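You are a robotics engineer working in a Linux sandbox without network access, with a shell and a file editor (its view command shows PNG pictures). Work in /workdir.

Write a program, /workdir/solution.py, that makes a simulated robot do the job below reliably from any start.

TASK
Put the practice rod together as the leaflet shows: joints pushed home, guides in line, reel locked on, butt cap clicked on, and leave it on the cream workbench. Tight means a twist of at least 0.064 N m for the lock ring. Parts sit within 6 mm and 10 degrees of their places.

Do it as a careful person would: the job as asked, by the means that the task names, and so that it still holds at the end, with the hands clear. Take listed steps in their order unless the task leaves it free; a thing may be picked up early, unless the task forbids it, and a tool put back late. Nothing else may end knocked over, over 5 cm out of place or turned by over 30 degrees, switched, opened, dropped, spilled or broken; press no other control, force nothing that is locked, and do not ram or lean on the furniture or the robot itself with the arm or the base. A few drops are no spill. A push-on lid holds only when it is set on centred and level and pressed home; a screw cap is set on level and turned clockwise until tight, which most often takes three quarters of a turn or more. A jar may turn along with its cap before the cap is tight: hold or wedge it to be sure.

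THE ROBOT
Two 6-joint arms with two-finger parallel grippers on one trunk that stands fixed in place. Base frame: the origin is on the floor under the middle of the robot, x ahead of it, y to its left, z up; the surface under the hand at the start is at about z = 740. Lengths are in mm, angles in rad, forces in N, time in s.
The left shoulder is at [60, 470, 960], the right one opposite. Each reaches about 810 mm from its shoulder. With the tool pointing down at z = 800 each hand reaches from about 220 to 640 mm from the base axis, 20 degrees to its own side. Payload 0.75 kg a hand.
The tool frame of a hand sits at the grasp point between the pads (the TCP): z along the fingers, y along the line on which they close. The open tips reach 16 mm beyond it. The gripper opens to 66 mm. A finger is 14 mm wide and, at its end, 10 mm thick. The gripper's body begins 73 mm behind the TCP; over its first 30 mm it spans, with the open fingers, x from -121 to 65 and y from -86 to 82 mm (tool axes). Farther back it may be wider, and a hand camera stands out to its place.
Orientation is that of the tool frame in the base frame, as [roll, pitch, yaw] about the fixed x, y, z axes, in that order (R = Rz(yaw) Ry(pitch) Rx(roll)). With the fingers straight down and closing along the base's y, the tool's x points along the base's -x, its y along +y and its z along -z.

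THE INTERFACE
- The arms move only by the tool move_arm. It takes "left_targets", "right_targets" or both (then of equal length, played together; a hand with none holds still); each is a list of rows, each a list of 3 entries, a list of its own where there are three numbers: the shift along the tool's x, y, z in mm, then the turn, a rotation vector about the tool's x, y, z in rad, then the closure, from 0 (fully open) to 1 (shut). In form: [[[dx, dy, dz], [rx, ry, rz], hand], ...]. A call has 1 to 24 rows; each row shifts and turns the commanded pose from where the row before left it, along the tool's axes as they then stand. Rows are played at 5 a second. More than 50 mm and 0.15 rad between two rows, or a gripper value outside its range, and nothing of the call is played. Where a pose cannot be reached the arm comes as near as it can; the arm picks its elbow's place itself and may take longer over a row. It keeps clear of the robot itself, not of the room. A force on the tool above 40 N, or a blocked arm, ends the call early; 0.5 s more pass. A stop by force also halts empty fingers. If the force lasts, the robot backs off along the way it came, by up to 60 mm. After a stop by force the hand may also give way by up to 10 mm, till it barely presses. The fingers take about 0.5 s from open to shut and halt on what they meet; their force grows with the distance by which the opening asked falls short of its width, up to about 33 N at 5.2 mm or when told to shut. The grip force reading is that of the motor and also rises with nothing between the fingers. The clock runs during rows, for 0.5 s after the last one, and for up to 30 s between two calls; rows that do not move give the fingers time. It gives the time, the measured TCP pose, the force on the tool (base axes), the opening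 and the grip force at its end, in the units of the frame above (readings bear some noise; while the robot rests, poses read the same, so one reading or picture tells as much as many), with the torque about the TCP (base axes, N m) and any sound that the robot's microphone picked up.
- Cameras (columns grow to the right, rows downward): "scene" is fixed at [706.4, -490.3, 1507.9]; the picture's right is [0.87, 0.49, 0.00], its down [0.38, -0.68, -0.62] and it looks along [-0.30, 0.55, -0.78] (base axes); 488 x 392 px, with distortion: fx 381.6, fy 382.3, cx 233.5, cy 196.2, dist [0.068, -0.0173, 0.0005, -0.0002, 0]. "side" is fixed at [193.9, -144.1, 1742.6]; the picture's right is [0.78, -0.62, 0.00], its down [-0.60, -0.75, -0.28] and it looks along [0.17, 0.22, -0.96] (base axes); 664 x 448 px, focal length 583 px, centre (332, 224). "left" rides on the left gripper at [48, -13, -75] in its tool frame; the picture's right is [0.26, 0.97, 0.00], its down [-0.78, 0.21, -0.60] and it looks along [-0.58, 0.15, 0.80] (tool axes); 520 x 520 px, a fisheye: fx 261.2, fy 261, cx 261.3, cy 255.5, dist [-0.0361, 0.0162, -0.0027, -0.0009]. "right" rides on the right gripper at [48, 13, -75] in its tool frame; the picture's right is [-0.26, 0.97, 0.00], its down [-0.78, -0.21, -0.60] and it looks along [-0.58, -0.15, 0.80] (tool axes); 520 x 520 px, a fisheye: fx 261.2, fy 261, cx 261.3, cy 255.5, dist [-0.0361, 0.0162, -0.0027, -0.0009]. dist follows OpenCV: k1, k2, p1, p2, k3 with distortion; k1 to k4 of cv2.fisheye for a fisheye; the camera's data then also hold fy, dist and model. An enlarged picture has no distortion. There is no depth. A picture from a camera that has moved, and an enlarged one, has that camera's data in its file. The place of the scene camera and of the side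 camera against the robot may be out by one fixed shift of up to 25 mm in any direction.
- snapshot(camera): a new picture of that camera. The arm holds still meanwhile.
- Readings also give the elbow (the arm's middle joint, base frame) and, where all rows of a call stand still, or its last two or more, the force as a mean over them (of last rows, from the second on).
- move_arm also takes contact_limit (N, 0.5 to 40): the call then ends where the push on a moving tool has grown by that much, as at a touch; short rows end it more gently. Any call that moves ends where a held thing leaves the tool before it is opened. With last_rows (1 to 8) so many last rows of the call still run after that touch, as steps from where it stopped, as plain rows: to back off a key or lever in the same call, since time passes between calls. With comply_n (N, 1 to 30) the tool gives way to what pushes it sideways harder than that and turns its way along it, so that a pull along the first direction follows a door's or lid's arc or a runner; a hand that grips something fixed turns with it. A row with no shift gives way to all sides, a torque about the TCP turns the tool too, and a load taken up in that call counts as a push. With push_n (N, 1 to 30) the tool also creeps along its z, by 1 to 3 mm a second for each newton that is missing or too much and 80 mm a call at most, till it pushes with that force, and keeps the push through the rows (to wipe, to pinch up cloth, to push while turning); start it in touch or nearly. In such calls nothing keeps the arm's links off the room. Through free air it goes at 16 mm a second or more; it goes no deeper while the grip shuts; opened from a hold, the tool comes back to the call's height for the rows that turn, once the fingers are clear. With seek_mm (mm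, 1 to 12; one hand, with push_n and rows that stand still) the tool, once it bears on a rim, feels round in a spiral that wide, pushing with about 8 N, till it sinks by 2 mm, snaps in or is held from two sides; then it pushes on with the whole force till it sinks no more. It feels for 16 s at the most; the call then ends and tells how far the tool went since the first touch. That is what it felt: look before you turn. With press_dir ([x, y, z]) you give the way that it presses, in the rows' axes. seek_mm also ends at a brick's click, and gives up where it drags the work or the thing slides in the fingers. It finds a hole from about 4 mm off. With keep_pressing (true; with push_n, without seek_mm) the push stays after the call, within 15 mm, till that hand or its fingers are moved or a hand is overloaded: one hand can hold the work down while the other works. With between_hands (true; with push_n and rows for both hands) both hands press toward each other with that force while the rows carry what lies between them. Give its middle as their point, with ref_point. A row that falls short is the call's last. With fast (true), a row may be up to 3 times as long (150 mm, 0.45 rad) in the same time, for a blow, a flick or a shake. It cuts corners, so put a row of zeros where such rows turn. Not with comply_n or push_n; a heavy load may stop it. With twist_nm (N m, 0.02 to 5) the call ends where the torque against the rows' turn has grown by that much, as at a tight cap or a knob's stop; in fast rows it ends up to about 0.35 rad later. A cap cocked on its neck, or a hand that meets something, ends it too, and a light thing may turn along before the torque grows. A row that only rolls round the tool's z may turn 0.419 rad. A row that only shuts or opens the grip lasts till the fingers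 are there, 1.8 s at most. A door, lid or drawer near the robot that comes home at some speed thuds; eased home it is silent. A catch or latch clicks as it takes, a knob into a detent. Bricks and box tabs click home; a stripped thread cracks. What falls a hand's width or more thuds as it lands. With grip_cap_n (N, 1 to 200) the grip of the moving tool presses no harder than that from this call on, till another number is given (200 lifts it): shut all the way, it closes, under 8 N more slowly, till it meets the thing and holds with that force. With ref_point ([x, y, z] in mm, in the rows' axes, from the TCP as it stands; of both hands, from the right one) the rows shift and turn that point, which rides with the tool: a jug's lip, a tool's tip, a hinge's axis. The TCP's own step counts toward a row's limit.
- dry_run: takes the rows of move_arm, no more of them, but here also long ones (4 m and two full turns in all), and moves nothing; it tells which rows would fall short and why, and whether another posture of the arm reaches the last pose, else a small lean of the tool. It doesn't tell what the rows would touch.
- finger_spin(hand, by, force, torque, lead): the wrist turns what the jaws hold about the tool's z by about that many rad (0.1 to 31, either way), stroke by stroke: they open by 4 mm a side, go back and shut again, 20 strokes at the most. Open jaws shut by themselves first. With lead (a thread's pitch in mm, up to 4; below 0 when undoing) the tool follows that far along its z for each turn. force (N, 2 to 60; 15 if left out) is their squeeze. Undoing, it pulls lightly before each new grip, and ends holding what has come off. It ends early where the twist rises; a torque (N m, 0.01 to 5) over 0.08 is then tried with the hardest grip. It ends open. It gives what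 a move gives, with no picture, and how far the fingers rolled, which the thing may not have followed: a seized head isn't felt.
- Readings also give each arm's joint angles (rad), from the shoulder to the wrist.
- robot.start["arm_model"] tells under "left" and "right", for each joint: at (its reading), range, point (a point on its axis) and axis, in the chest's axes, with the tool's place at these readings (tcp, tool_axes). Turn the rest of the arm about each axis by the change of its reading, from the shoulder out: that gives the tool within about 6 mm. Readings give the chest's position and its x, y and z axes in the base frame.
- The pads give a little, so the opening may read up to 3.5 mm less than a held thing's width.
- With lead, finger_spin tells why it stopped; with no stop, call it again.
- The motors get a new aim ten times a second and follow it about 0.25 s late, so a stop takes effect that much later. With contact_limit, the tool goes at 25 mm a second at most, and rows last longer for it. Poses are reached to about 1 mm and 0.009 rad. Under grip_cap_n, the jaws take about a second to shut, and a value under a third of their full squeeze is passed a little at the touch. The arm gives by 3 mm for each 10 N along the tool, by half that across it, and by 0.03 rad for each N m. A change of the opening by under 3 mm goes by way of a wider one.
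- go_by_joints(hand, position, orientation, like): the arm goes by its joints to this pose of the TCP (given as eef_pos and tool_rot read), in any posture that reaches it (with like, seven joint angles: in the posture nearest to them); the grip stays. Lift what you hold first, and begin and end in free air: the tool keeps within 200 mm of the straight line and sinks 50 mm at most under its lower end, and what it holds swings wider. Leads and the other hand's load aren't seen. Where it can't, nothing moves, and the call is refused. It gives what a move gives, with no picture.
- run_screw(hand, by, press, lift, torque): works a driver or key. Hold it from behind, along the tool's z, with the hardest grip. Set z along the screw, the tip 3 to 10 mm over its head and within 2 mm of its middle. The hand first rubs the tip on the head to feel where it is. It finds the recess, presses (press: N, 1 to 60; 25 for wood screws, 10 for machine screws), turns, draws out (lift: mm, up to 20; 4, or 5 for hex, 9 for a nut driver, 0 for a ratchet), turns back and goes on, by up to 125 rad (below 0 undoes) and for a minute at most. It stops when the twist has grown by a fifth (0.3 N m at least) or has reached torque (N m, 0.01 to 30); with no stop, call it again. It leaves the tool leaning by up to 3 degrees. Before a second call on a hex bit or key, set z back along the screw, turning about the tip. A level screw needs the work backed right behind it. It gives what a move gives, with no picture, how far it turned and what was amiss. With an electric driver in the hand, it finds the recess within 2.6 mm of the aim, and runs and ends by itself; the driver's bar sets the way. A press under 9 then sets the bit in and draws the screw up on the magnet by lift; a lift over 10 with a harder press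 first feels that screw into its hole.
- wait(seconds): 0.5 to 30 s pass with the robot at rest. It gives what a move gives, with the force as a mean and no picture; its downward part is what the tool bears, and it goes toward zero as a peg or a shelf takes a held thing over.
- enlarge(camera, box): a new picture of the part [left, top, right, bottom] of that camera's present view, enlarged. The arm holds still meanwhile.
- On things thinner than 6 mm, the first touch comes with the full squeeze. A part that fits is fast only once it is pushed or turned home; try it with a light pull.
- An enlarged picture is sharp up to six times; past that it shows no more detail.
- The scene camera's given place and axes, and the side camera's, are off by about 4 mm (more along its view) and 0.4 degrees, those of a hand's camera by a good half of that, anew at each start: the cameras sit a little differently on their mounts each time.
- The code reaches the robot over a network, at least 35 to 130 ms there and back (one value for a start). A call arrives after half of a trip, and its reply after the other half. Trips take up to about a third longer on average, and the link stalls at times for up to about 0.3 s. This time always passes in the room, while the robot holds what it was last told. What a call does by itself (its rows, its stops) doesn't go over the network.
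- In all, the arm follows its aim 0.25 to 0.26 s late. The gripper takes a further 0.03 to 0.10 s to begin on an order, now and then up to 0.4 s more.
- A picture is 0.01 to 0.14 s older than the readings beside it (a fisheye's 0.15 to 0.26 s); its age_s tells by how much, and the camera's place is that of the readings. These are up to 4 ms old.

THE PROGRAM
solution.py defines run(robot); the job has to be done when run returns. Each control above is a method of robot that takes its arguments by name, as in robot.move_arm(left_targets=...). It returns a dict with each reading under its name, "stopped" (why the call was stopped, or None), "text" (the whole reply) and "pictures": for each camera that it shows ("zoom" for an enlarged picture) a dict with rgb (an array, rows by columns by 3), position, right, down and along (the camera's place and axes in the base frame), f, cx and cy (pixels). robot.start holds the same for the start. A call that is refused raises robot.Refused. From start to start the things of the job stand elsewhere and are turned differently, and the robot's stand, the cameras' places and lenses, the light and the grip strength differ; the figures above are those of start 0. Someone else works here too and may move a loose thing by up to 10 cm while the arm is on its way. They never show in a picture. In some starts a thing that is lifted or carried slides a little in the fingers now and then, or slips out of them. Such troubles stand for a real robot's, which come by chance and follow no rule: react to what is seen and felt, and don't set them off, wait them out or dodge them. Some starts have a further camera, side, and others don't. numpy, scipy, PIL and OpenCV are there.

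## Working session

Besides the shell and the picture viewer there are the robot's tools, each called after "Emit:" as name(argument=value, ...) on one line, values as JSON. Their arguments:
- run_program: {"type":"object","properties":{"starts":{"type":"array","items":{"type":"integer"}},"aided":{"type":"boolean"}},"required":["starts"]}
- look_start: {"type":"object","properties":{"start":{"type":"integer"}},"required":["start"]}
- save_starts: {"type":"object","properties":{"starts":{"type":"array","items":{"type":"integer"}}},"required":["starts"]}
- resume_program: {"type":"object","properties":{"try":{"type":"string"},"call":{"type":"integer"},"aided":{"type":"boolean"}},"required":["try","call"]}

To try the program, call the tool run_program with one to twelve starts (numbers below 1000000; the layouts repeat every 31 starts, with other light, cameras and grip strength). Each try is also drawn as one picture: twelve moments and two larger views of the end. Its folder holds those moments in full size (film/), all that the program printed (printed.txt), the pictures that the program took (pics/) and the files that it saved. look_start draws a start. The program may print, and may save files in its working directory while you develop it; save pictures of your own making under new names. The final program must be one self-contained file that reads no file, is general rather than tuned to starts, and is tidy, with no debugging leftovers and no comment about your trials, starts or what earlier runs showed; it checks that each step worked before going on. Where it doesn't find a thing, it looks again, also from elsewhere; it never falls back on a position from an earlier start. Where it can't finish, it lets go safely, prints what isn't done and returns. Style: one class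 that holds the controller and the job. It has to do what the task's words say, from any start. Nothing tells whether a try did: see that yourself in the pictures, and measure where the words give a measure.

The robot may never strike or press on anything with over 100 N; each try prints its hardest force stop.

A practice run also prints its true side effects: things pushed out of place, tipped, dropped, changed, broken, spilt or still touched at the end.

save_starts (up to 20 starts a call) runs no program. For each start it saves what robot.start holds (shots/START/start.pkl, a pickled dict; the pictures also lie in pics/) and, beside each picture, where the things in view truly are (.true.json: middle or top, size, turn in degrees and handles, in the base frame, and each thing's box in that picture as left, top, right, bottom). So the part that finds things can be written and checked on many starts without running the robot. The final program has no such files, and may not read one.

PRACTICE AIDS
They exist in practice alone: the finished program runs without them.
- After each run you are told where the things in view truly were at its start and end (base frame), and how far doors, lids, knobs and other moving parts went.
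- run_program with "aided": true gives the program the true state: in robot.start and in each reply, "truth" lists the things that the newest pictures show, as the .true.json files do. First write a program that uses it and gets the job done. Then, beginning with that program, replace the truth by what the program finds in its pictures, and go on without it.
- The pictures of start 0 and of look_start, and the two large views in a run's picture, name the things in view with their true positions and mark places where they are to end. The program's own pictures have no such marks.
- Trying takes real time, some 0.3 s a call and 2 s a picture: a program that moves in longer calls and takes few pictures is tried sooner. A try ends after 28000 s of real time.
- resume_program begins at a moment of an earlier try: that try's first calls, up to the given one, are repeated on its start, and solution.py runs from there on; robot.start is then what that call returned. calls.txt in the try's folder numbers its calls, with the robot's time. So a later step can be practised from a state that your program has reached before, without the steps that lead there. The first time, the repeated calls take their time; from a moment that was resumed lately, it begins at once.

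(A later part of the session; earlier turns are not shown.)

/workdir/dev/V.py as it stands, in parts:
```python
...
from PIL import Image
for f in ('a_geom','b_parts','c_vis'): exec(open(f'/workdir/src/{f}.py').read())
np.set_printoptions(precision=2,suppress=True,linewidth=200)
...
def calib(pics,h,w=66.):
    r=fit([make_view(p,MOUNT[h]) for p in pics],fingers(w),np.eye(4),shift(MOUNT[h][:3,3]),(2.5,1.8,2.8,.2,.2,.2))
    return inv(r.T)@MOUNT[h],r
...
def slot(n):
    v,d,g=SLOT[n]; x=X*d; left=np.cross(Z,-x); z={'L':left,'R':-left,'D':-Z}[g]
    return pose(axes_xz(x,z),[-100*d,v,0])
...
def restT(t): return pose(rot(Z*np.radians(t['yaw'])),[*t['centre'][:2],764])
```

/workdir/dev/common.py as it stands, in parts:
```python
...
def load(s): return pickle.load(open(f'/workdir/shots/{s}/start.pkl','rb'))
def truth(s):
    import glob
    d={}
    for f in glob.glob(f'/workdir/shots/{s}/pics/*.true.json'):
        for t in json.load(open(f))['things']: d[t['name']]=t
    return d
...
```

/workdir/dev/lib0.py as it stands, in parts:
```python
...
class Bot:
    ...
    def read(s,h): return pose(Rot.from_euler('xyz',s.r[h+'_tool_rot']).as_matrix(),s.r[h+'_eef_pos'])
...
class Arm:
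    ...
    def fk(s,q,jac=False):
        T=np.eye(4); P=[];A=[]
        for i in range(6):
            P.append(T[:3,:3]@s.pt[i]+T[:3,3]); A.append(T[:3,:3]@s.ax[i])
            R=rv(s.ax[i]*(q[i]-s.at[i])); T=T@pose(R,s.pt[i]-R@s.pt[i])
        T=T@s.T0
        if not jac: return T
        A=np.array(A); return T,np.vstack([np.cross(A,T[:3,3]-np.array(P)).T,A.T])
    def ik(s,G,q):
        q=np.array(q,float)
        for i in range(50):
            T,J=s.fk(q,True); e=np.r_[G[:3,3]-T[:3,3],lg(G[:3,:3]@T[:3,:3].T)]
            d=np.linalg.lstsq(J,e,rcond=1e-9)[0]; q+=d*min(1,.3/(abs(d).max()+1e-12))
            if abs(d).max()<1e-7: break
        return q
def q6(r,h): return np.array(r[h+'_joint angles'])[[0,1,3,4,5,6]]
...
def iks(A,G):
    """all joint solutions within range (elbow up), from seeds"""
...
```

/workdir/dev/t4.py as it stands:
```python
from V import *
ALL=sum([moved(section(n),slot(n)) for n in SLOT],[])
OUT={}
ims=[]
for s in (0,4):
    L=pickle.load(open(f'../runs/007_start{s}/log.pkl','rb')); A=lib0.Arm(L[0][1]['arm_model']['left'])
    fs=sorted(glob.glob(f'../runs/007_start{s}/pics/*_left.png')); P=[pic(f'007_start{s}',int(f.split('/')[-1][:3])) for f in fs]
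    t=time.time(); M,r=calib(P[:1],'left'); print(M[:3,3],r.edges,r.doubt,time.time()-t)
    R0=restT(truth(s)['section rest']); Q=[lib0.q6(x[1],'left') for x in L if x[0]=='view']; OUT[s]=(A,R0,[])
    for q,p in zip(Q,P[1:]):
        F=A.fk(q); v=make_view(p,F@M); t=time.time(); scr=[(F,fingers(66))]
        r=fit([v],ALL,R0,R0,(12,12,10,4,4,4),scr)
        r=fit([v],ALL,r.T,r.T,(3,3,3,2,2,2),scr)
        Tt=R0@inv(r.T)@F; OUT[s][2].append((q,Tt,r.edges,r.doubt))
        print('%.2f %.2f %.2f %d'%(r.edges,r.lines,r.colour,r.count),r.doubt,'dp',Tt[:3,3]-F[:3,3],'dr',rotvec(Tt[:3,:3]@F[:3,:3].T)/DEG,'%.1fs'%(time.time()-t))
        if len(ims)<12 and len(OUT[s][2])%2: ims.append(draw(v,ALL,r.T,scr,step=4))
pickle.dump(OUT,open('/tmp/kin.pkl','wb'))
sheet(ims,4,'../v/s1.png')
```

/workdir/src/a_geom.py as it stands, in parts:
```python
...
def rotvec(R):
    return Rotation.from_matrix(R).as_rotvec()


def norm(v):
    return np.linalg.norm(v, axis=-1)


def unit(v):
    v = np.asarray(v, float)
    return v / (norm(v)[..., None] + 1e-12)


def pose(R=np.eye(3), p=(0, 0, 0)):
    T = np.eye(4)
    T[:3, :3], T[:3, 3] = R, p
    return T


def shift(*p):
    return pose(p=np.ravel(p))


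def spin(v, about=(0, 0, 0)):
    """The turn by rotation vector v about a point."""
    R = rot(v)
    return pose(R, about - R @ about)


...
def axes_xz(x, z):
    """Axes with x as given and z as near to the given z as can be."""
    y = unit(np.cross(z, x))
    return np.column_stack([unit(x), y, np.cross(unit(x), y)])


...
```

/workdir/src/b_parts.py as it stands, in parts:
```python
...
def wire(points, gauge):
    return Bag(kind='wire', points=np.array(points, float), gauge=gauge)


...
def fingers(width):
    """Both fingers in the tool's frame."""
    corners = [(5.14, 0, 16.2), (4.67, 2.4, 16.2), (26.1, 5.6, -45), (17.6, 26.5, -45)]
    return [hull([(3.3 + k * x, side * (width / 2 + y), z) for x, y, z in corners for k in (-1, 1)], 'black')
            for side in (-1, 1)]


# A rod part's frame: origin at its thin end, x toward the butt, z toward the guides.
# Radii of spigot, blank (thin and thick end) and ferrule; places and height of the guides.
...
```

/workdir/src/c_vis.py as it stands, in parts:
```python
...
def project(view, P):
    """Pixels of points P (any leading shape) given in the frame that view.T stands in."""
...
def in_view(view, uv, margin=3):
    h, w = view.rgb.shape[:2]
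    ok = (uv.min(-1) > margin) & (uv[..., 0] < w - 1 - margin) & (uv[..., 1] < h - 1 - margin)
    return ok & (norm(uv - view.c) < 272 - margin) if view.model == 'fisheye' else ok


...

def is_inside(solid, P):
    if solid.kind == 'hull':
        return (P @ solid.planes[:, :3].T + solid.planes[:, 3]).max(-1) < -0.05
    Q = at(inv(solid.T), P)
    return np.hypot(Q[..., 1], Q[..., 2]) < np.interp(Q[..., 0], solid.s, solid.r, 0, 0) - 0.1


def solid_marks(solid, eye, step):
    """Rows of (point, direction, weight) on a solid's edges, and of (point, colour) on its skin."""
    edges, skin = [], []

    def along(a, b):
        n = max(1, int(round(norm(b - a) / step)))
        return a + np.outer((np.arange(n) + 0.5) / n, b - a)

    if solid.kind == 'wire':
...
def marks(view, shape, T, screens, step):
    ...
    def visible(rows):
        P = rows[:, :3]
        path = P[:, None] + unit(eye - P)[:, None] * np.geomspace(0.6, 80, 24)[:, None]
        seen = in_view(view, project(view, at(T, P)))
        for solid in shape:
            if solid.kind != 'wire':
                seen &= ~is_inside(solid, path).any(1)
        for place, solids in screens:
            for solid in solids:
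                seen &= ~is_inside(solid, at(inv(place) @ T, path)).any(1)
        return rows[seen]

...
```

View /workdir/v/s1.png

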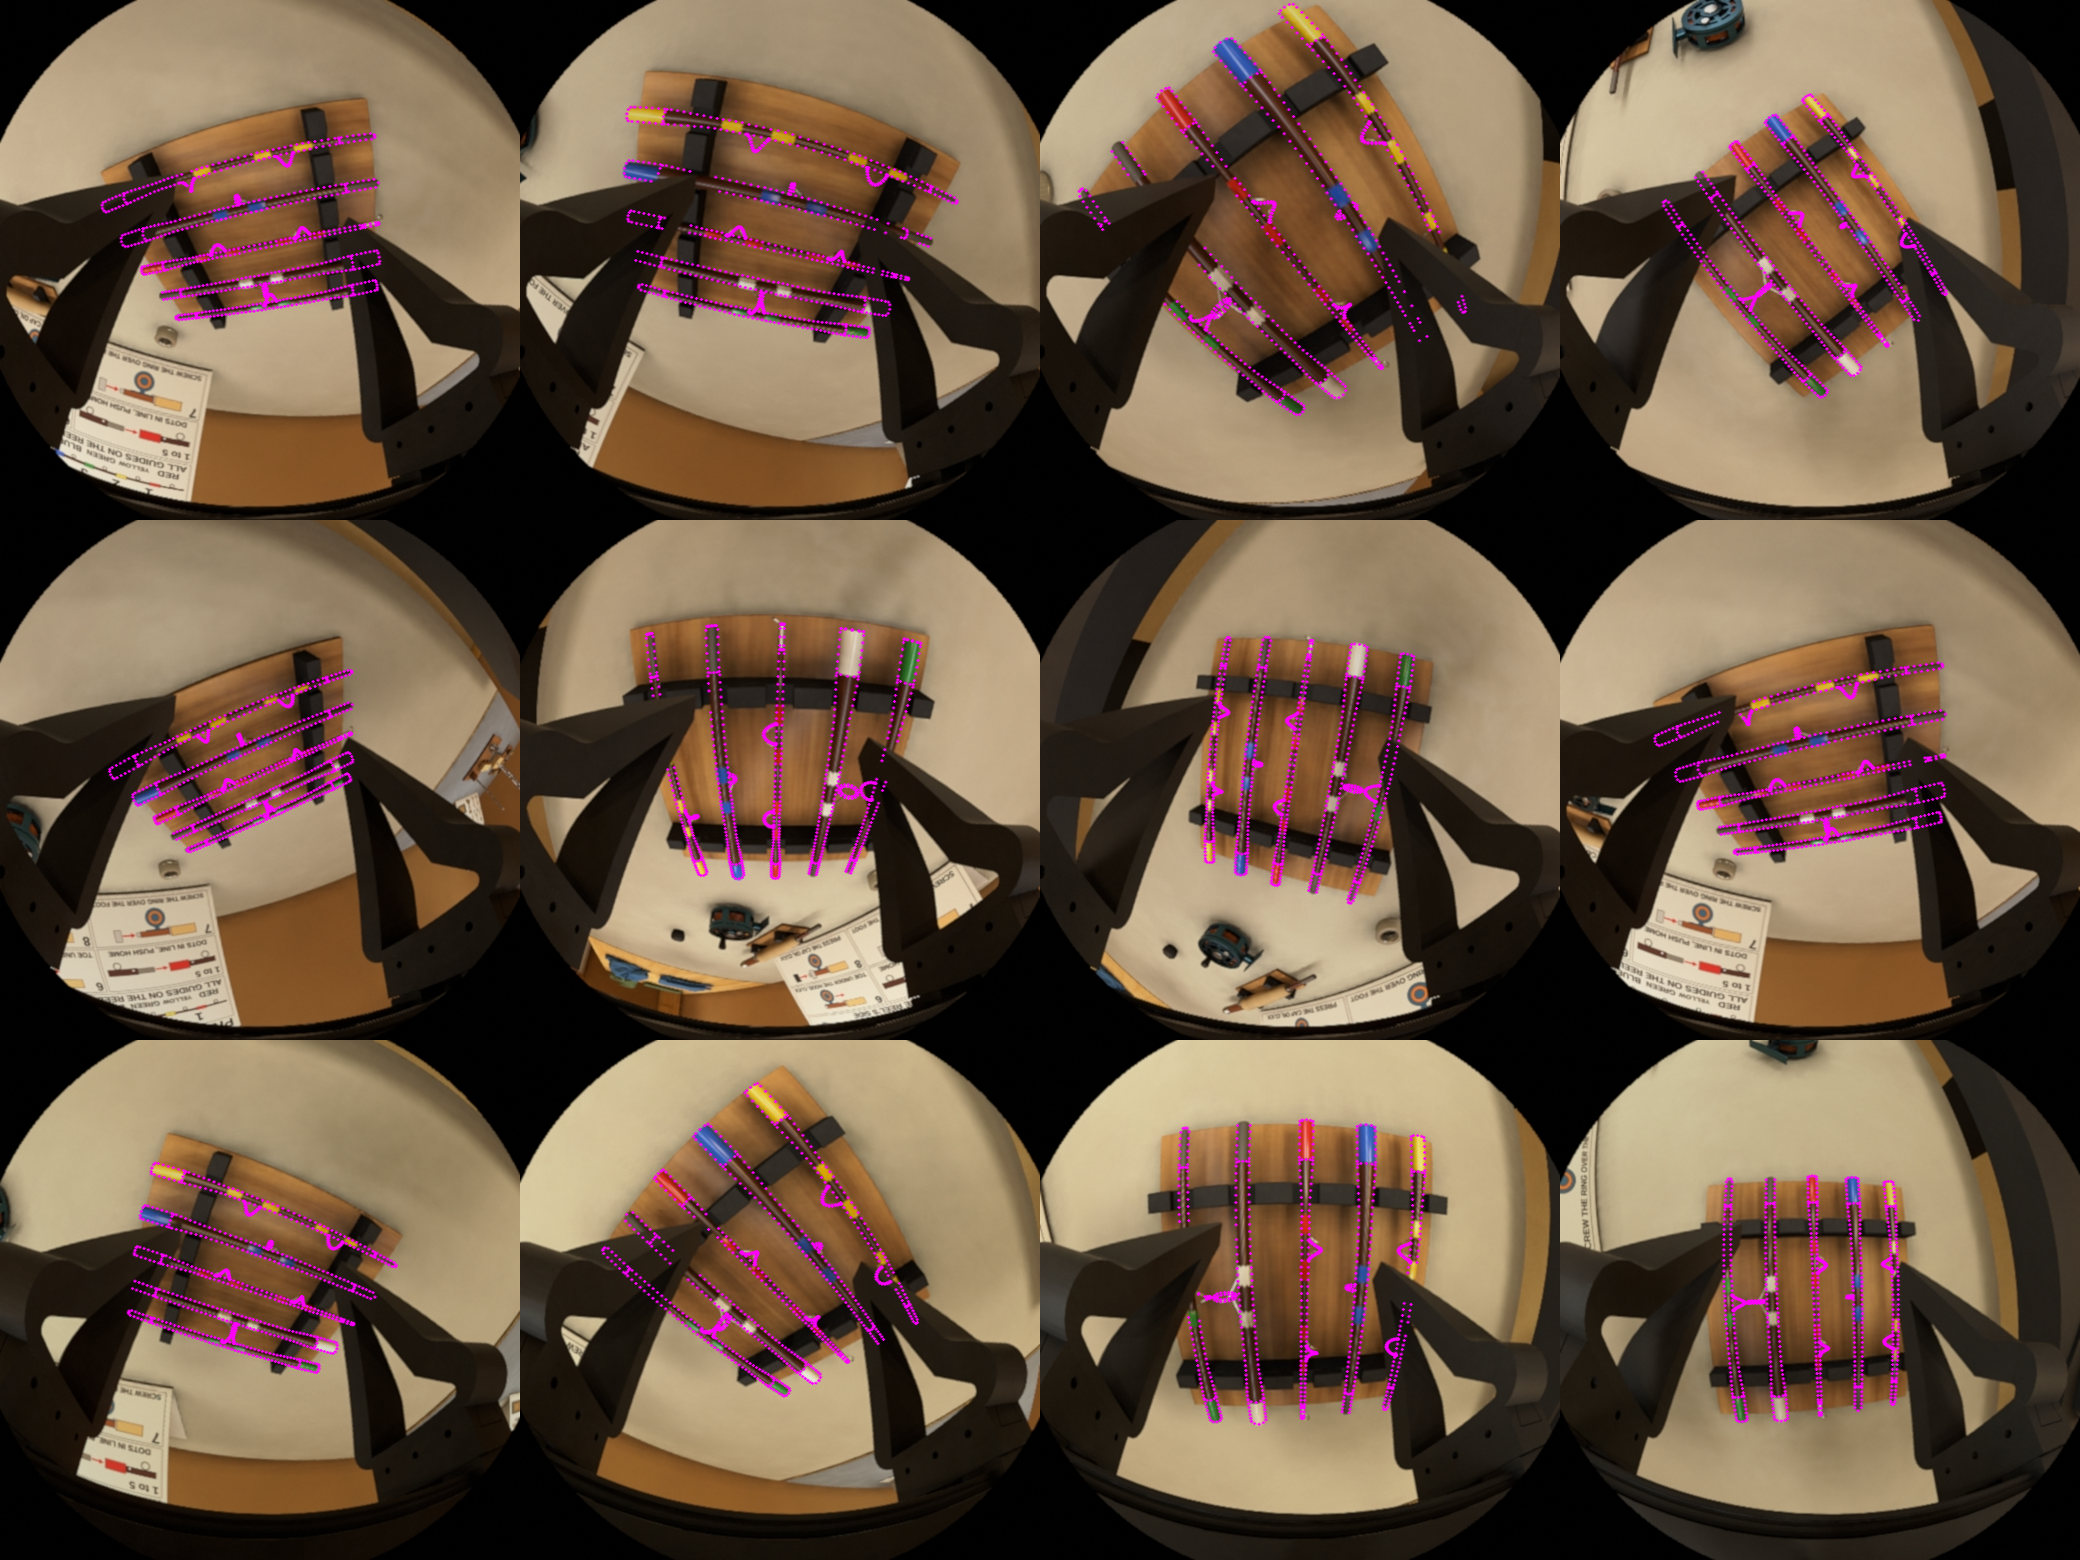

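```bash
cd /workdir/src && python3 - <<'EOF'
s=open('c_vis.py').read()
a=s.index('def is_inside'); b=s.index('def solid_marks')
s=s[:a]+'''def hides(solid, eye, P):
    """Whether a solid stands between the eye and each of the points P."""
    if solid.kind == 'wire':
        return np.zeros(len(P), bool)
    way = unit(eye - P)
    if solid.kind == 'hull':
        height = P @ solid.planes[:, :3].T + solid.planes[:, 3] + 0.05
        rate = way @ solid.planes[:, :3].T + 1e-9
        enter = np.where(rate < 0, -height / rate, 0).max(1)
        return np.maximum(enter, 0) < np.where(rate > 0, -height / rate, norm(eye - P)[:, None]).min(1)
    Q = at(inv(solid.T), P[:, None] + way[:, None] * np.geomspace(0.6, 80, 24)[:, None])
    return (np.hypot(Q[..., 1], Q[..., 2]) < np.interp(Q[..., 0], solid.s, solid.r, 0, 0) - 0.1).any(1)


'''+s[b:]
a=s.index("        path = P[:, None] + unit(eye - P)"); b=s.index("        return rows[seen]")
s=s[:a]+'''        seen = in_view(view, project(view, at(T, P)))
        for place, solids in ((T, shape), *screens):
            M = inv(place) @ T
            for solid in solids:
                seen &= ~hides(solid, at(M, eye), at(M, P))
'''+s[b:]
open('c_vis.py','w').write(s)
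s=open('b_parts.py').read()
s=s.replace('''# A rod part's frame''','''def finger_outline(width):
    """The fingers' edges that stand out against the room in the hand camera's picture."""
    corners = np.array([(-22.8, 5.6, -45), (-1.84, 0, 16.2), (8.44, 0, 16.2), (7.97, 2.4, 16.2), (13.5, 12.7, -10)])
    line = np.vstack([np.linspace(a, b, n, endpoint=False) for a, b, n in zip(corners, corners[1:], (20, 8, 1, 12))])
    return [wire((line + Y * width / 2) * [1, side, 1], 0) for side in (-1, 1)]


# A rod part's frame''')
s=s.replace("(17.6, 26.5, -45)]","(24, 40, -45)]")
open('b_parts.py','w').write(s)
EOF
cd ../dev && sed -i 's/for p in pics\],fingers(w)/for p in pics],finger_outline(w)/' V.py && cat > t5.py <<'EOF'
from V import *
for r in sorted(glob.glob('../runs/010_*')):
    am,T,log=pickle.load(open(r+'/log.pkl','rb')); s=int(r.split('start')[1])
    for tag,h,q,w,ps in log[:2]:
        print(s,h,end=' ')
        for pp in (ps,ps[:1],[load(s)['pictures'][h]],*[l[4][:1] for l in log[2:] if l[1]==h][:2]):
            M,f=calib(pp,h,w); print(M[:3,3],'%.2f'%f.edges,end=' ')
        print()
EOF
python3 t5.py; python3 t4.py > /tmp/o.txt; cat > t6.py <<'EOF'
from V import *
from scipy.optimize import least_squares
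OUT=pickle.load(open('/tmp/kin.pkl','rb'))
def grav(A,q):
    T,J=A.fk(q,True); # torque of a unit weight near the hand and one at the forearm
    P=[];Tt=np.eye(4); ax=J[3:].T
    pts=[];Ts=[]
    for i in range(6):
        pts.append(at(Tt,A.pt[i])); Tt=Tt@spin(A.ax[i]*(q[i]-A.at[i]),A.pt[i])
    hand=at(T,[-10,0,-110]); fore=(pts[2]+pts[4])/2; up=(pts[1]+pts[2])/2
    return np.array([sum(m*np.cross(c-pts[i],-Z)@ax[i] for m,c,k in((.9,hand,6),(.9,fore,3),(.8,up,2)) if i<k)*.0098 for i in range(6)])
for s,(A,R0,L) in OUT.items():
    for mode in(0,1,2):
        def res(x):
            out=[]; B=pose(rot(Z*x[15]),x[12:15])
            for q,Tt,e,d in L:
                F=A.fk(q+x[:6]+(mode>0)*x[6:12]*grav(A,q))@pose(rot((mode>1)*x[19:22]),(mode>1)*x[16:19]); G=shift(R0[:3,3])@B@shift(-R0[:3,3])@Tt
                out+=[G[:3,3]-F[:3,3],rotvec(G[:3,:3]@F[:3,:3].T)/DEG*4]
            return np.r_[np.concatenate(out),x[:6]*5,x[6:12]*10,x[12:15]*.5,x[15]*30,x[16:19]*.1,x[19:22]*20]
        r=least_squares(res,np.zeros(22)); e=r.fun[:6*len(L)].reshape(-1,6)/[1,1,1,4,4,4]
        print(s,mode,'off',r.x[:6]/DEG,'comp',r.x[6:12]*1000,'base',r.x[12:15],r.x[15]/DEG,'tool',r.x[16:19],r.x[19:]/DEG,'\n   rms',e.std(0))
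    print(np.array([np.r_[(lambda F,J:np.linalg.solve(J,np.r_[Tt[:3,3]-F[:3,3],rotvec(Tt[:3,:3]@F[:3,:3].T)]))(*A.fk(q,True))/DEG,q,grav(A,q)] for q,Tt,e,d in L]))
EOF
python3 t6.py
```

```text
10 left [ 46.64 -14.37 -75.7 ] 0.93 [ 46.61 -14.56 -75.57] 0.95 [ 46.64 -14.57 -75.47] 1.00 [ 46.57 -14.63 -75.68] 0.95 [ 46.58 -14.57 -75.53] 0.97 
10 right [ 48.62  12.4  -74.54] 1.00 [ 48.69  12.32 -74.3 ] 1.00 [ 48.68  12.34 -74.29] 0.99 [ 48.65  12.31 -74.29] 1.00 [ 48.66  12.38 -74.29] 1.00 
14 left [ 47.25 -10.4  -75.02] 0.95 [ 47.23 -10.55 -75.15] 0.97 [ 47.25 -10.54 -74.91] 1.00 [ 47.24 -10.58 -75.05] 0.95 [ 47.24 -10.57 -75.  ] 0.96 
14 right [ 49.52  10.96 -77.35] 1.00 [ 49.56  10.88 -77.06] 1.00 [ 49.56  10.92 -77.01] 0.95 [ 49.62  11.01 -77.11] 0.95 [ 49.61  10.95 -77.  ] 0.96 
17 left [ 50.27 -11.56 -77.39] 0.98 [ 50.26 -11.76 -77.26] 0.98 [ 50.29 -11.74 -77.27] 0.96 [ 50.3  -11.76 -77.29] 0.92 [ 50.28 -11.74 -77.26] 0.95 
17 right [ 46.59  13.91 -70.22] 1.00 [ 46.65  13.83 -70.17] 1.00 [ 46.63  13.81 -70.26] 1.00 [ 46.66  13.86 -70.15] 1.00 [ 46.64  13.86 -70.18] 1.00 
20 left [ 45.26 -14.49 -75.16] 1.00 [ 45.29 -14.57 -74.98] 1.00 [ 45.27 -14.61 -74.98] 0.98 [ 45.27 -14.57 -75.23] 0.95 [ 45.24 -14.6  -75.25] 0.87 
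20 right [ 45.16  12.33 -73.73] 1.00 [ 45.21  12.24 -73.57] 1.00 [ 45.21  12.23 -73.62] 0.98 [ 45.16  12.29 -73.69] 0.98 [ 45.22  12.26 -73.63] 1.00 
3 left [ 48.06 -12.94 -78.89] 1.00 [ 48.03 -13.11 -78.84] 1.00 [ 48.02 -13.12 -78.87] 0.94 [ 47.99 -13.15 -79.1 ] 0.90 [ 48.03 -13.08 -79.03] 0.90 
3 right [ 44.67  13.19 -74.13] 1.00 [ 44.74  13.11 -73.9 ] 1.00 [ 44.72  13.09 -73.87] 0.98 [ 44.73  13.2  -73.96] 0.97 [ 44.72  13.09 -73.94] 1.00 
6 left [ 47.77  -9.43 -72.94] 0.95 [ 47.76  -9.6  -72.7 ] 0.93 [ 47.76  -9.58 -72.64] 0.90 [ 47.74  -9.61 -72.81] 0.91 [ 47.76  -9.6  -72.74] 0.90 
6 right [ 44.63  10.82 -71.21] 1.00 [ 44.67  10.81 -71.04] 1.00 [ 44.63  10.83 -71.06] 0.96 [ 44.63  10.81 -71.07] 1.00 [ 44.66  10.79 -71.07] 1.00 
0 0 off [ 0.36 -0.63  0.42 -1.31 -0.66  4.17] comp [ 0.  0.  0. -0.  0. -0.] base [ 2.76 -3.15 11.18] 1.9552103242186831 tool [0. 0. 0.] [0. 0. 0.] 
   rms [2.64 3.06 1.24 0.37 0.42 0.51]
0 1 off [ 0.36  1.61 -3.64 -1.4  -0.99  4.18] comp [ -0.    -3.75  19.79 -43.12  -5.71 171.77] base [ 3.89 -4.28  8.22] 1.9471987579969796 tool [0. 0. 0.] [0. 0. 0.] 
   rms [2.47 2.57 1.17 0.43 0.5  0.35]
0 2 off [ 0.54  0.21  0.54 -1.35 -1.15  3.29] comp [  0.    -1.06   0.41 -14.02  -8.48 157.77] base [ 1.   -1.21  0.82] 1.0931218861718168 tool [-0.41  5.08  7.15] [ 0.19 -0.11 -0.21] 
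   rms [0.95 0.98 0.64 0.3  0.39 0.35]
[[ 0.18 -1.22  4.22 -1.68 -4.61  1.68  0.93  0.42  1.69 -0.    1.03  0.92  0.    7.25  3.46  0.06  0.05 -0.  ]
 [-0.04 -0.33  2.42 -1.28 -2.96  1.93  0.86  0.54  1.66 -0.    0.95  0.86  0.    7.67  3.27  0.06  0.05 -0.  ]
 [ 0.33 -0.97  3.51 -1.19 -3.78  1.92  0.9   0.56  1.55 -0.    1.02  1.4   0.    7.96  3.42  0.08  0.02  0.  ]
 [ 0.61 -0.24  2.15 -1.03 -2.29  2.55  0.87  0.67  1.36 -0.    1.11  2.06  0.    8.52  3.52  0.07 -0.04  0.  ]
 [ 0.76  0.18  1.8  -0.6  -2.09  2.08  0.71  0.62  1.58  0.36  0.89  1.69  0.    8.05  3.24 -0.11  0.   -0.  ]
 [ 0.77  0.97  1.04 -0.46 -2.77  1.93  0.86  0.36  2.06 -0.02  0.17  2.16  0.    6.48  3.    0.05  0.37  0.04]
 [ 1.09 -0.28  2.26 -0.52 -2.4   1.8   0.56  0.5   1.62  0.71  1.02  1.37  0.    7.7   3.45 -0.31 -0.07 -0.  ]
 [ 0.19 -1.31  3.94 -1.35 -3.12  1.57  0.69  0.8   1.14  0.31  1.59  0.65  0.    9.01  3.47 -0.18 -0.24 -0.  ]
 [ 0.4  -3.79  7.68 -1.96 -5.76  1.93  1.11  0.76  1.14 -0.18  1.62  1.13  0.    8.9   3.51  0.21 -0.25 -0.04]
 [-0.12  0.3   1.7  -1.53 -2.98  2.01  0.84  0.44  1.79 -0.01  0.94  0.14  0.    7.11  3.21  0.01  0.07 -0.  ]
 [ 0.22  0.9   0.61 -1.84 -2.46  2.8   0.75  0.43  1.8   0.    0.93 -0.55  0.    7.04  3.19 -0.04  0.06  0.  ]
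 [-0.1   0.51  0.68 -1.68 -1.84  2.46  0.84  0.65  1.42 -0.13  1.33 -0.41  0.    8.29  3.35  0.06 -0.13 -0.  ]
 [ 0.23  0.75  0.63 -1.66 -1.44  2.43  0.65  0.75  1.14  0.14  1.71 -0.61  0.    8.84  3.48 -0.15 -0.29  0.03]
 [ 0.24 -3.88  8.6  -2.43 -5.25  0.25  0.69  0.84  0.72  0.41  2.02  0.79  0.    9.36  3.68 -0.24 -0.26 -0.  ]
 [ 0.2  -1.13  3.94 -1.65 -4.42  1.66  0.93  0.46  1.68  0.    1.03  0.93  0.    7.39  3.39  0.06  0.03 -0.  ]]
4 0 off [-1.16 -0.15  0.47  0.8   1.76  1.2 ] comp [ 0. -0. -0.  0.  0. -0.] base [-5.75  2.16 -6.93] 3.047737837845658 tool [0. 0. 0.] [0. 0. 0.] 
   rms [3.68 2.79 1.89 0.42 0.35 0.36]
4 1 off [-1.18 -0.9   2.65  0.82  2.15  1.14] comp [  0.     1.3  -12.67  31.25  25.44 151.49] base [-6.27  2.41 -5.35] 3.0108965952790463 tool [0. 0. 0.] [0. 0. 0.] 
   rms [3.31 2.61 1.84 0.43 0.29 0.4 ]
4 2 off [-0.8   0.33  0.58  0.71  1.93  0.43] comp [ -0.    -0.03  -3.21  16.18   9.25 143.61] base [-6.54  2.75 -3.22] 1.8719791603767673 tool [ 2.44  5.52 -5.13] [ 0.16 -0.09 -0.03] 
   rms [1.13 1.03 1.14 0.38 0.33 0.31]
[[-2.66 -1.12 -0.29  1.78  3.35 -4.46  0.58  0.12  2.14 -0.    0.87  0.59  0.    5.21  3.14  0.04  0.08  0.  ]
 [-1.81 -0.73 -0.64  1.25  3.56 -3.06  0.52  0.29  2.09 -0.01  0.76  0.52  0.    5.9   2.8   0.03  0.07 -0.  ]
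 [-1.11 -0.52 -0.91  0.99  3.91 -1.9   0.57  0.29  2.02 -0.01  0.82  1.07  0.    6.05  2.96  0.06  0.04  0.  ]
 [-0.19  0.19 -1.83  0.33  4.64 -0.29  0.56  0.38  1.87 -0.    0.88  1.76  0.    6.66  3.06  0.07 -0.01  0.  ]
 [-0.44 -0.59 -0.65 -0.15  3.45  0.29  0.35  0.4   1.93  0.4   0.85  1.27  0.    6.59  2.91 -0.11 -0.03  0.  ]
 [-1.01 -0.65 -0.34 -5.94  3.78  5.63  0.39  0.14  2.4   1.25  0.27  0.5   0.    4.78  2.6  -0.07  0.02  0.04]
 [-0.48 -0.1  -1.41 -0.79  3.8   1.13  0.18  0.37  1.85  0.65  1.14  1.03  0.    6.62  3.1  -0.29 -0.19  0.  ]
 [-1.36  0.54 -2.4  -0.26  4.5  -0.83  0.39  0.56  1.6   0.19  1.45  0.33  0.    7.55  3.04 -0.1  -0.28  0.  ]
 [-1.32 -1.43 -0.47  0.6   3.25 -2.71  0.89  0.36  1.86 -0.26  1.27  1.01  0.    6.45  2.97  0.21 -0.23 -0.04]
 [-2.69 -0.25 -1.05  1.5   3.04 -4.47  0.44  0.19  2.18 -0.01  0.79 -0.25  0.    5.31  2.84 -0.01  0.07 -0.  ]
 [-1.99  0.72 -2.46  1.15  3.82 -2.86  0.34  0.19  2.14 -0.    0.8  -0.95  0.    5.42  2.94 -0.05  0.06 -0.  ]
 [-1.68  0.37 -2.52  0.63  3.47 -2.62  0.52  0.39  1.9  -0.24  1.07 -0.64  0.    6.53  2.88  0.08 -0.12 -0.  ]
 [-0.92  1.51 -3.64 -0.36  3.85 -0.71  0.34  0.53  1.55 -0.01  1.54 -0.91  0.    7.5   3.14 -0.05 -0.32  0.03]
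 [-1.11  1.02 -2.89 -0.35  4.22 -0.68  0.4   0.53  1.33  0.23  1.86  0.4   0.    7.8   3.44 -0.14 -0.36 -0.  ]
 [-2.68 -1.1  -0.44  1.88  3.63 -4.43  0.58  0.16  2.14 -0.01  0.87  0.59  0.    5.32  3.04  0.04  0.06 -0.  ]]
```

```bash
cd /workdir/dev && grep -v dp /tmp/o.txt; python3 -c "
from V import *
for r in sorted(glob.glob('../runs/010_*'))[:4]:
    am,T,log=pickle.load(open(r+'/log.pkl','rb'))
    for h in am:
        A=lib0.Arm(am[h]); p=A.pt
        q=np.array([.5,.3,1.2,.7,.9,-1]); G=A.fk(q); s=lib0.iks(A,G)
        print(r[-8:],h,p[0],p[1],norm(p[2]-p[1]).round(1),norm(p[4]-p[2]).round(1),norm(A.T0[:3,3]-p[4]).round(1),at(inv(A.T0),p[4]),at(inv(A.T0),p[5]),min(abs(x-q).max() for x in s).round(4))
print(am['left'])
"; cat ../runs/010_start3/printed.txt | head -30
```

```text
[ 43.97 -16.18 -77.27] 0.1978685851918085 [0.26 0.33 0.57 0.18 0.19 0.16] 0.08838319778442383
[ 46.18 -17.08 -70.1 ] 0.458644333748167 [0.24 0.32 0.34 0.15 0.17 0.15] 0.079132080078125
_start10 left [ 60. 470. 912.] [ 60. 470. 960.] 305.8 299.9 199.7 [  -0.08    0.02 -199.71] [ -0.04  -0.01 -95.01] 0.0013
_start10 right [  60.  -470.   911.9] [  60. -470.  960.] 305.9 300.0 199.7 [  -0.06   -0.01 -199.72] [ -0.02   0.05 -95.01] 0.0011
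_start14 left [ 60. 470. 912.] [ 60. 470. 960.] 305.8 300.0 199.8 [  -0.12    0.04 -199.81] [ -0.06   0.05 -95.01] 0.0014
_start14 right [  60.  -470.   911.9] [  60. -470.  960.] 305.8 300.1 199.7 [  -0.08    0.   -199.73] [  0.07  -0.08 -95.01] 0.0011
_start17 left [ 60. 470. 912.] [ 60. 470. 960.] 305.9 299.9 199.7 [  -0.08    0.04 -199.71] [ -0.09   0.   -95.01] 0.0012
_start17 right [  60.  -470.   911.9] [  60. -470.  960.] 305.9 299.9 199.7 [  -0.1    -0.06 -199.72] [ -0.03  -0.01 -95.01] 0.0013
_start20 left [ 60. 470. 912.] [ 60. 470. 960.] 305.8 299.9 199.7 [  -0.06    0.04 -199.71] [  0.03   0.03 -95.01] 0.0011
_start20 right [  60.  -470.   911.9] [  60. -470.  960.] 305.9 300.0 199.7 [  -0.09    0.02 -199.72] [ -0.03   0.07 -94.91] 0.0013
{'at': [0.70127, 0.1014, 0.0, 1.42349, 0.00017, 1.62892, 0.69953], 'range': [[-3.05433, 3.05433], [-1.81514, 1.22173], [0.0, 0.0], [0.03491, 3.10669], [-3.05433, 3.05433], [-1.8326, 2.19911], [-3.05433, 3.05433]], 'point': [[60.0, 470.0, -48.0], [60.0, 470.0, 0.0], [60.0, 470.0, 0.0], [128.5, 412.2, 292.4], [281.1, 283.3, 301.6], [357.4, 218.9, 306.2], [356.4, 219.7, 201.5]], 'axis': [[0.0, 0.0, -1.0], [0.6451, 0.7641, 0.0], [0.0, 0.0, 0.0], [0.6451, 0.7641, 0.0], [-0.7633, 0.6445, -0.0459], [0.6451, 0.7641, -0.0003], [0.0095, -0.0077, 0.9999]], 'slides': [False, False, False, False, False, False, False], 'tcp': [355.6, 220.4, 106.5], 'tool_axes': [[-1.0, 0.0008, 0.0087], [0.0009, 1.0, 0.0077], [-0.0087, 0.0077, -0.9999]]}
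```

```bash
cd /workdir/dev && sed -i 's/calib(P\[:1\]/calib(P[1:2]/' t4.py && python3 t4.py > /tmp/o.txt; grep -v dp /tmp/o.txt; python3 t6.py | grep -A1 off
```

```text
[ 43.61 -10.96 -70.21] 0.8602584425252432 [0.17 0.25 0.24 0.11 0.14 0.11] 0.11771178245544434
[ 48.52 -12.1  -76.23] 0.860421263043258 [0.19 0.26 0.27 0.12 0.16 0.12] 0.08656096458435059
0 0 off [ 0.52 -0.56  0.85 -1.28 -1.23  3.13] comp [ 0.  0. -0.  0. -0.  0.] base [ 0.68 -0.83  2.05] 0.7531607528912511 tool [0. 0. 0.] [0. 0. 0.] 
   rms [0.87 1.19 0.75 0.33 0.36 0.46]
0 1 off [ 0.53  0.43  0.99 -1.33 -1.43  3.14] comp [ -0.    -1.44  -1.68 -16.38 -13.84 161.21] base [ 1.35 -1.5   0.35] 0.76278965532001 tool [0. 0. 0.] [0. 0. 0.] 
   rms [0.98 1.1  0.64 0.34 0.34 0.37]
0 2 off [ 0.56  0.49  0.32 -1.39 -1.09  3.26] comp [  0.    -1.34   0.63 -15.4   -8.34 162.25] base [ 1.31 -1.52  0.5 ] 1.0436456516085395 tool [-0.12 -0.23 -0.11] [ 0.37 -0.12 -0.2 ] 
   rms [0.98 0.99 0.62 0.29 0.34 0.35]
--
4 0 off [-0.85  0.11  0.18  0.8   1.68  0.28] comp [ 0. -0. -0. -0.  0.  0.] base [-6.11  2.57 -1.53] 1.744016391909203 tool [0. 0. 0.] [0. 0. 0.] 
   rms [1.03 1.18 1.08 0.49 0.23 0.34]
4 1 off [-0.85 -0.03  0.59  0.8   1.8   0.24] comp [  0.     0.17  -2.37  10.07   6.92 127.92] base [-6.25  2.64 -1.04] 1.7104230011548316 tool [0. 0. 0.] [0. 0. 0.] 
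   rms [1.05 1.14 1.07 0.48 0.18 0.34]
4 2 off [-0.78  0.38  0.52  0.67  1.94  0.5 ] comp [ -0.    -0.17  -3.32  12.78   9.11 126.05] base [-6.04  2.51 -2.79] 1.8914991228277291 tool [-0.09  0.18  0.85] [ 0.4  -0.17 -0.03] 
   rms [1.09 0.97 0.99 0.36 0.31 0.3 ]
```

```bash
cd /workdir/dev
python3 -c "
from V import *
np.set_printoptions(precision=0)
for s in(0,4):
    L=pickle.load(open(f'../runs/007_start{s}/log.pkl','rb')); A=lib0.Arm(L[0][1]['arm_model']['left']); pc=None
    for tag,r,c in L[:19]:
        q=lib0.q6(r,'left'); qc=A.ik(c['left'],q)
        if pc is not None: print((qc-pc)*1000,(qc-q)*1000,(q*1000))
        pc=qc
"
```

```text
[ 0.  0.  0.  0. -0.  0.] [-0. -0. -2.  2.  2.  1.] [ 707.  148. 1663.   -2. 1342.  703.]
[ 227.  282.   20.    1. -313.  229.] [  9.  13. -12.   3.  -1.  11.] [ 925.  417. 1693.   -2. 1033.  922.]
[-69. 119. -31.   0. -88. -70.] [  1.  13. -14.   3.  -2.   4.] [ 864.  536. 1663.   -2.  946.  860.]
[  33.   28. -112.    0.   83.  533.] [  3.  12. -11.   4.   2.  -2.] [ 895.  565. 1548.   -3. 1025. 1398.]
[ -29.   98. -181.   -0.   83.  672.] [-2. 10. -9.  4.  2.  5.] [ 871.  665. 1365.   -3. 1108. 2063.]
[-161.  -80.  226.  366. -214. -382.] [ -1. -26.   1.   5.   6.  -3.] [ 709.  621. 1581.  361.  890. 1689.]
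[ 156. -262.  481. -353. -728.  441.] [  2. -27.   6.  29.  -1. -29.] [ 862.  360. 2058.  -16.  169. 2157.]
[-303.  178. -451.  697.  851. -752.] [ 0.  7. -5.  1.  0.  3.] [ 560.  504. 1618.  709. 1019. 1372.]
[ 137.  296. -478. -396.  576. -734.] [ 3.  7. -3. -0.  2. -8.] [ 695.  801. 1138.  314. 1593.  649.]
[ 412.  -55.  -14. -487.   35.  489.] [  3.  -6. -18.   2.  14.  -1.] [1107.  759. 1138. -176. 1616. 1131.]
[-275. -347.  681.  174. -695. -996.] [ -1. -30.  10.   5.   0.  -6.] [ 836.  436. 1792.   -5.  935.  140.]
[ -84.   -3.    6.   -1.   -3. -684.] [  1. -26.   2.  -1.   2.   3.] [ 750.  428. 1805.    0.  930. -553.]
[  89.  262. -396. -135.  406.  138.] [  4.  14. -10.  -2.   5.   0.] [ 836.  651. 1422. -134. 1333. -412.]
[-193.   97. -277.  281.  381. -195.] [-1. 10. -7.  4.  5.  1.] [ 648.  752. 1141.  141. 1714. -607.]
[  49.   88. -420.  269.  306. 1399.] [ 2. 10. -7.  5.  2.  4.] [ 693.  841.  721.  410. 2023.  789.]
[ 239. -421.  966. -414. -993.  140.] [  4. -27.   4.  -2.  -1.   6.] [ 930.  457. 1677.    3. 1033.  927.]
[ -41.  -17. -235.  138.   98. 1480.] [ -1. -30. -10.   5.   1.  -1.] [ 894.  443. 1456.  134. 1129. 2414.]
[ 1. 26. 15. -5. -1.  4.] [ 0. -4.  0.  5.  2.  1.] [ 894.  443. 1461.  129. 1127. 2416.]
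[-0. -0.  0. -0.  0. -0.] [ 1. -2.  3. -1. -1. -0.] [ 374.  -31. 1628.    0. 1553.  374.]
[ 211.  168.  514.    2. -690.  211.] [ 1. 13.  7.  4. -9. -3.] [ 585.  122. 2138.   -3.  871.  588.]
[ -72.  168.  -55.    0. -113.  -72.] [ -2.  10.  -1.   6. -12. -11.] [ 517.  293. 2091.   -5.  761.  524.]
[ 59.  -3. -67.   0.  69. 558.] [ 2.  7. -1. 10. -1. -3.] [ 571.  293. 2025.   -9.  819. 1075.]
[  -8.   87. -148.    0.   60.  692.] [ 1.  6.  1.  4. -2.  4.] [ 564.  382. 1874.   -3.  881. 1759.]
[-219.   16.   60.  403.  -26. -494.] [-3.  8. 10.  3.  0. -5.] [ 349.  396. 1925.  401.  852. 1274.]
[  48. -282.  482.  870. -589. -796.] [  3. -19.  12.  22.  -6. -23.] [ 391.  141. 2405. 1253.  269.  496.]
[-216.  255. -569. -619.  880.  555.] [-4.  8. -2.  2.  3. -2.] [ 182.  368. 1850.  654. 1140. 1030.]
[ 214.  186. -250. -470.  309. -704.] [ 2.  5.  1. -2.  0. -4.] [ 389.  557. 1597.  187. 1452.  328.]
[ 497. -228.  262. -444. -177.  681.] [  2. -27.   3.   5.   4.  -4.] [ 887.  360. 1857. -264. 1271. 1009.]
[ -448.  -163.   324.   259.  -487. -1265.] [ -2. -18.   3.   7.   1. -10.] [ 442.  188. 2182.   -7.  787. -251.]
[ -99.   31.  -48.   -1.   16. -698.] [-1. 11. -4.  1.  3. -6.] [ 342.  190. 2140.   -2.  801. -953.]
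[ 183.  199. -240. -237.  271.  320.] [ 2.  9. -5.  3.  3. -2.] [ 522.  391. 1901. -241. 1072. -637.]
[-191.  135. -344.  235.  475. -266.] [-2.  8. -3.  3.  5.  2.] [ 335.  527. 1555.   -7. 1545. -908.]
[  73.  -32. -216.  238.  307. 1313.] [  5. -24.   1.   5.  -2.   4.] [ 401.  527. 1335.  230. 1859.  403.]
[ 181. -368.  809. -234. -995.  178.] [  1. -22.   9.   6.  -4.  -1.] [ 585.  157. 2136.   -5.  866.  586.]
[ 307.  277. -699.  138.  267. 1828.] [  1.   7. -11.  13.   5.  -6.] [ 892.  405. 1457.  126. 1124. 2419.]
[ -2. -13.  16. -14.  -7.   6.] [-1. -5.  6.  6. -5.  0.] [ 892.  405. 1456.  119. 1127. 2419.]
```

```bash
cd /workdir/src && cat > d_arm.py <<'EOF'


# ---------------------------------------------------------------- the arms

HANDS = ('left', 'right')
OTHER = {'left': 'right', 'right': 'left'}
SIDE = {'left': 1, 'right': -1}
SHOULDER = {h: np.array([60, 470 * SIDE[h], 960.0]) for h in HANDS}
UPPER, FORE, WRIST, KINK = 305.85, 300.0, 199.75, 0.19595
LIMITS = np.array([(-3.05, 3.05), (-1.81, 1.22), (0.04, 3.10), (-3.05, 3.05), (-1.83, 2.19), (-3.05, 3.05)])
PAD = np.array([3.3, 0, 5.0])


def turn(axis, a):
    c, s, R = np.cos(a), np.sin(a), np.eye(3)
    i, k = (axis + 1) % 3, (axis + 2) % 3
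    R[i, i], R[i, k], R[k, i], R[k, k] = c, -s, s, c
    return R


def links(hand, q):
    """Elbow, wrist and tool pose at the joint angles q."""
    base = turn(2, q[0])
    elbow = SHOULDER[hand] + UPPER * (base @ turn(1, q[1] + KINK))[:, 2]
    fore = base @ turn(1, q[1] + q[2] - np.pi / 2)
    wrist = elbow + FORE * fore[:, 0]
    R = fore @ turn(0, q[3]) @ turn(1, q[4]) @ turn(0, q[5]) @ turn(1, np.pi / 2)
    return elbow, wrist, pose(R, wrist + WRIST * R[:, 2])


def forward(hand, q):
    return links(hand, q)[2]


def postures(hand, T, margin=0.0):
    """The joint angles, elbow up, that put the tool at T."""
    w = T[:3, 3] - WRIST * T[:3, 2] - SHOULDER[hand]
    d = norm(w)
    if not 60 < d < UPPER + FORE - 2 - 100 * margin:
        return []
    q0 = np.arctan2(w[1], w[0])
    q1 = np.arccos(w[2] / d) - np.arccos((UPPER ** 2 + d * d - FORE ** 2) / (2 * UPPER * d)) - KINK
    q2 = np.pi + KINK - np.arccos((UPPER ** 2 + FORE ** 2 - d * d) / (2 * UPPER * FORE))
    M = (turn(2, q0) @ turn(1, q1 + q2 - np.pi / 2)).T @ T[:3, :3]
    found = []
    for flip in (1, -1):
        q3, q4 = np.arctan2(flip * M[1, 2], -flip * M[2, 2]), flip * np.arccos(np.clip(M[0, 2], -1, 1))
        N = (turn(0, q3) @ turn(1, q4)).T @ M
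        q = np.array([q0, q1, q2, q3, q4, np.arctan2(N[1, 0], -N[2, 0])])
        if (q > LIMITS[:, 0] + margin).all() and (q < LIMITS[:, 1] - margin).all() and abs(q4) > 3 * margin:
            found.append(q)
    return found


def gap(A, B):
    """Shift and turn that lead from pose A to pose B, in the outer frame's axes."""
    return np.r_[B[:3, 3] - A[:3, 3], rotvec(B[:3, :3] @ A[:3, :3].T)]


def between(A, B, t):
    d = t * gap(A, B)
    return pose(rot(d[3:]) @ A[:3, :3], A[:3, 3] + d[:3])


def grasp(part, s, way, facing, tilt=0.0, pad=PAD):
    """The tool pose that holds a rod part at s, reaching in along `way`.

    The hand's camera lies toward the butt (facing 1) or toward the tip (-1); the fingers
    lean that way by `tilt`.
    """
    R = axes_xz(facing * part[:3, 0], way) @ turn(1, tilt)
    return pose(R, at(part, s * X) - R @ pad)
EOF
cd ../dev && sed -i "s/for f in ('a_geom','b_parts','c_vis')/for f in ('a_geom','b_parts','c_vis','d_arm')/" V.py && cat > t7.py <<'EOF'
from V import *
am,T,log=pickle.load(open('../runs/010_start3/log.pkl','rb'))
for h in HANDS:
    q=np.array([.5,.3,1.2,.7,.9,-1]); s=-SIDE[h]; j=q*[s,1,1,s,1,s]
    print(gap(lib0.Arm(am[h]).fk(q),forward(h,j))*[1,1,1,1e3,1e3,1e3],postures(h,forward(h,j)))
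for s in range(31):
    R0=restT(truth(s)['section rest']); o=[]
    for n,sg,tilt in(('red',93,0),('yellow',78,25),('yellow',78,15),('green',58,20),('blue',58,20),('white',58,20)):
        S=R0@slot(n); ok=[l for l in sorted(range(-50,51,5),key=abs) if postures('left',grasp(S,sg,rot(S[:3,0]*l*DEG)@-Z,-1,tilt*DEG),.05)]
        o.append(ok[0] if ok else None)
    print(s,R0[:2,3],truth(s)['section rest']['yaw'],o)
EOF
python3 t7.py
```

```text
[-0.01  0.03 -0.09  0.94 -0.33 -0.26] [array([-0.5,  0.3,  1.2, -0.7,  0.9,  1. ]), array([-0.5 ,  0.3 ,  1.2 ,  2.44, -0.9 , -2.14])]
[ 0.03 -0.11 -0.07 -0.88 -0.39  0.27] [array([ 0.5,  0.3,  1.2,  0.7,  0.9, -1. ]), array([ 0.5 ,  0.3 ,  1.2 , -2.44, -0.9 ,  2.14])]
0 [391. 137.] -60.0 [0, 0, 0, 0, 0, 0]
1 [367. 158.] -69.0 [0, 0, 0, 0, 0, 0]
2 [495. 223.] -53.0 [0, 0, 0, 0, 0, 0]
3 [512. 206.] -81.0 [0, 0, 0, 0, 0, 0]
4 [404. 307.] -98.0 [0, 0, 0, 0, 0, 0]
5 [542. 253.] -82.0 [0, 0, 0, 0, 0, 0]
6 [519. 299.] -62.0 [0, 0, 0, 0, 0, 0]
7 [506. 180.] -89.0 [0, 0, 0, 0, 0, 0]
8 [478. 181.] -89.0 [0, 0, 0, 0, 0, 0]
9 [438. 247.] -59.0 [0, 0, 0, 0, 0, 0]
10 [450. 265.] -112.0 [0, 0, 0, 0, 0, 0]
11 [478. 167.] -77.0 [0, 0, 0, 0, 0, 0]
12 [487. 229.] -102.0 [0, 0, 0, 0, 0, 0]
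13 [532. 254.] -73.0 [0, 0, 0, 0, 0, 0]
14 [469. 282.] -100.0 [0, 0, 0, 0, 0, 0]
15 [493. 252.] -60.0 [0, 0, 0, 0, 0, 0]
16 [522. 195.] -95.0 [0, 0, 0, 0, 0, 0]
17 [387. 355.] -59.0 [0, 0, 0, 0, 0, 0]
18 [468. 266.] -85.0 [0, 0, 0, 0, 0, 0]
19 [539. 285.] -89.0 [0, 0, 0, 0, 0, 0]
20 [583. 311.] -121.0 [0, 0, 0, -10, 0, 0]
21 [528. 204.] -109.0 [0, 0, 0, -5, 0, 0]
22 [455.  98.] -90.0 [0, 0, 0, 0, 0, 0]
23 [474. 205.] -104.0 [0, 0, 0, 0, 0, 0]
24 [419. 243.] -88.0 [0, 0, 0, 0, 0, 0]
25 [396. 143.] -64.0 [0, 0, 0, 0, 0, 0]
26 [551. 268.] -108.0 [0, 0, 0, -5, 0, 0]
27 [393. 241.] -64.0 [0, 0, 0, 0, 0, 0]
28 [458. 258.] -78.0 [0, 0, 0, 0, 0, 0]
29 [455. 335.] -87.0 [0, 0, 0, 0, 0, 0]
30 [472. 257.] -91.0 [0, 0, 0, 0, 0, 0]
```

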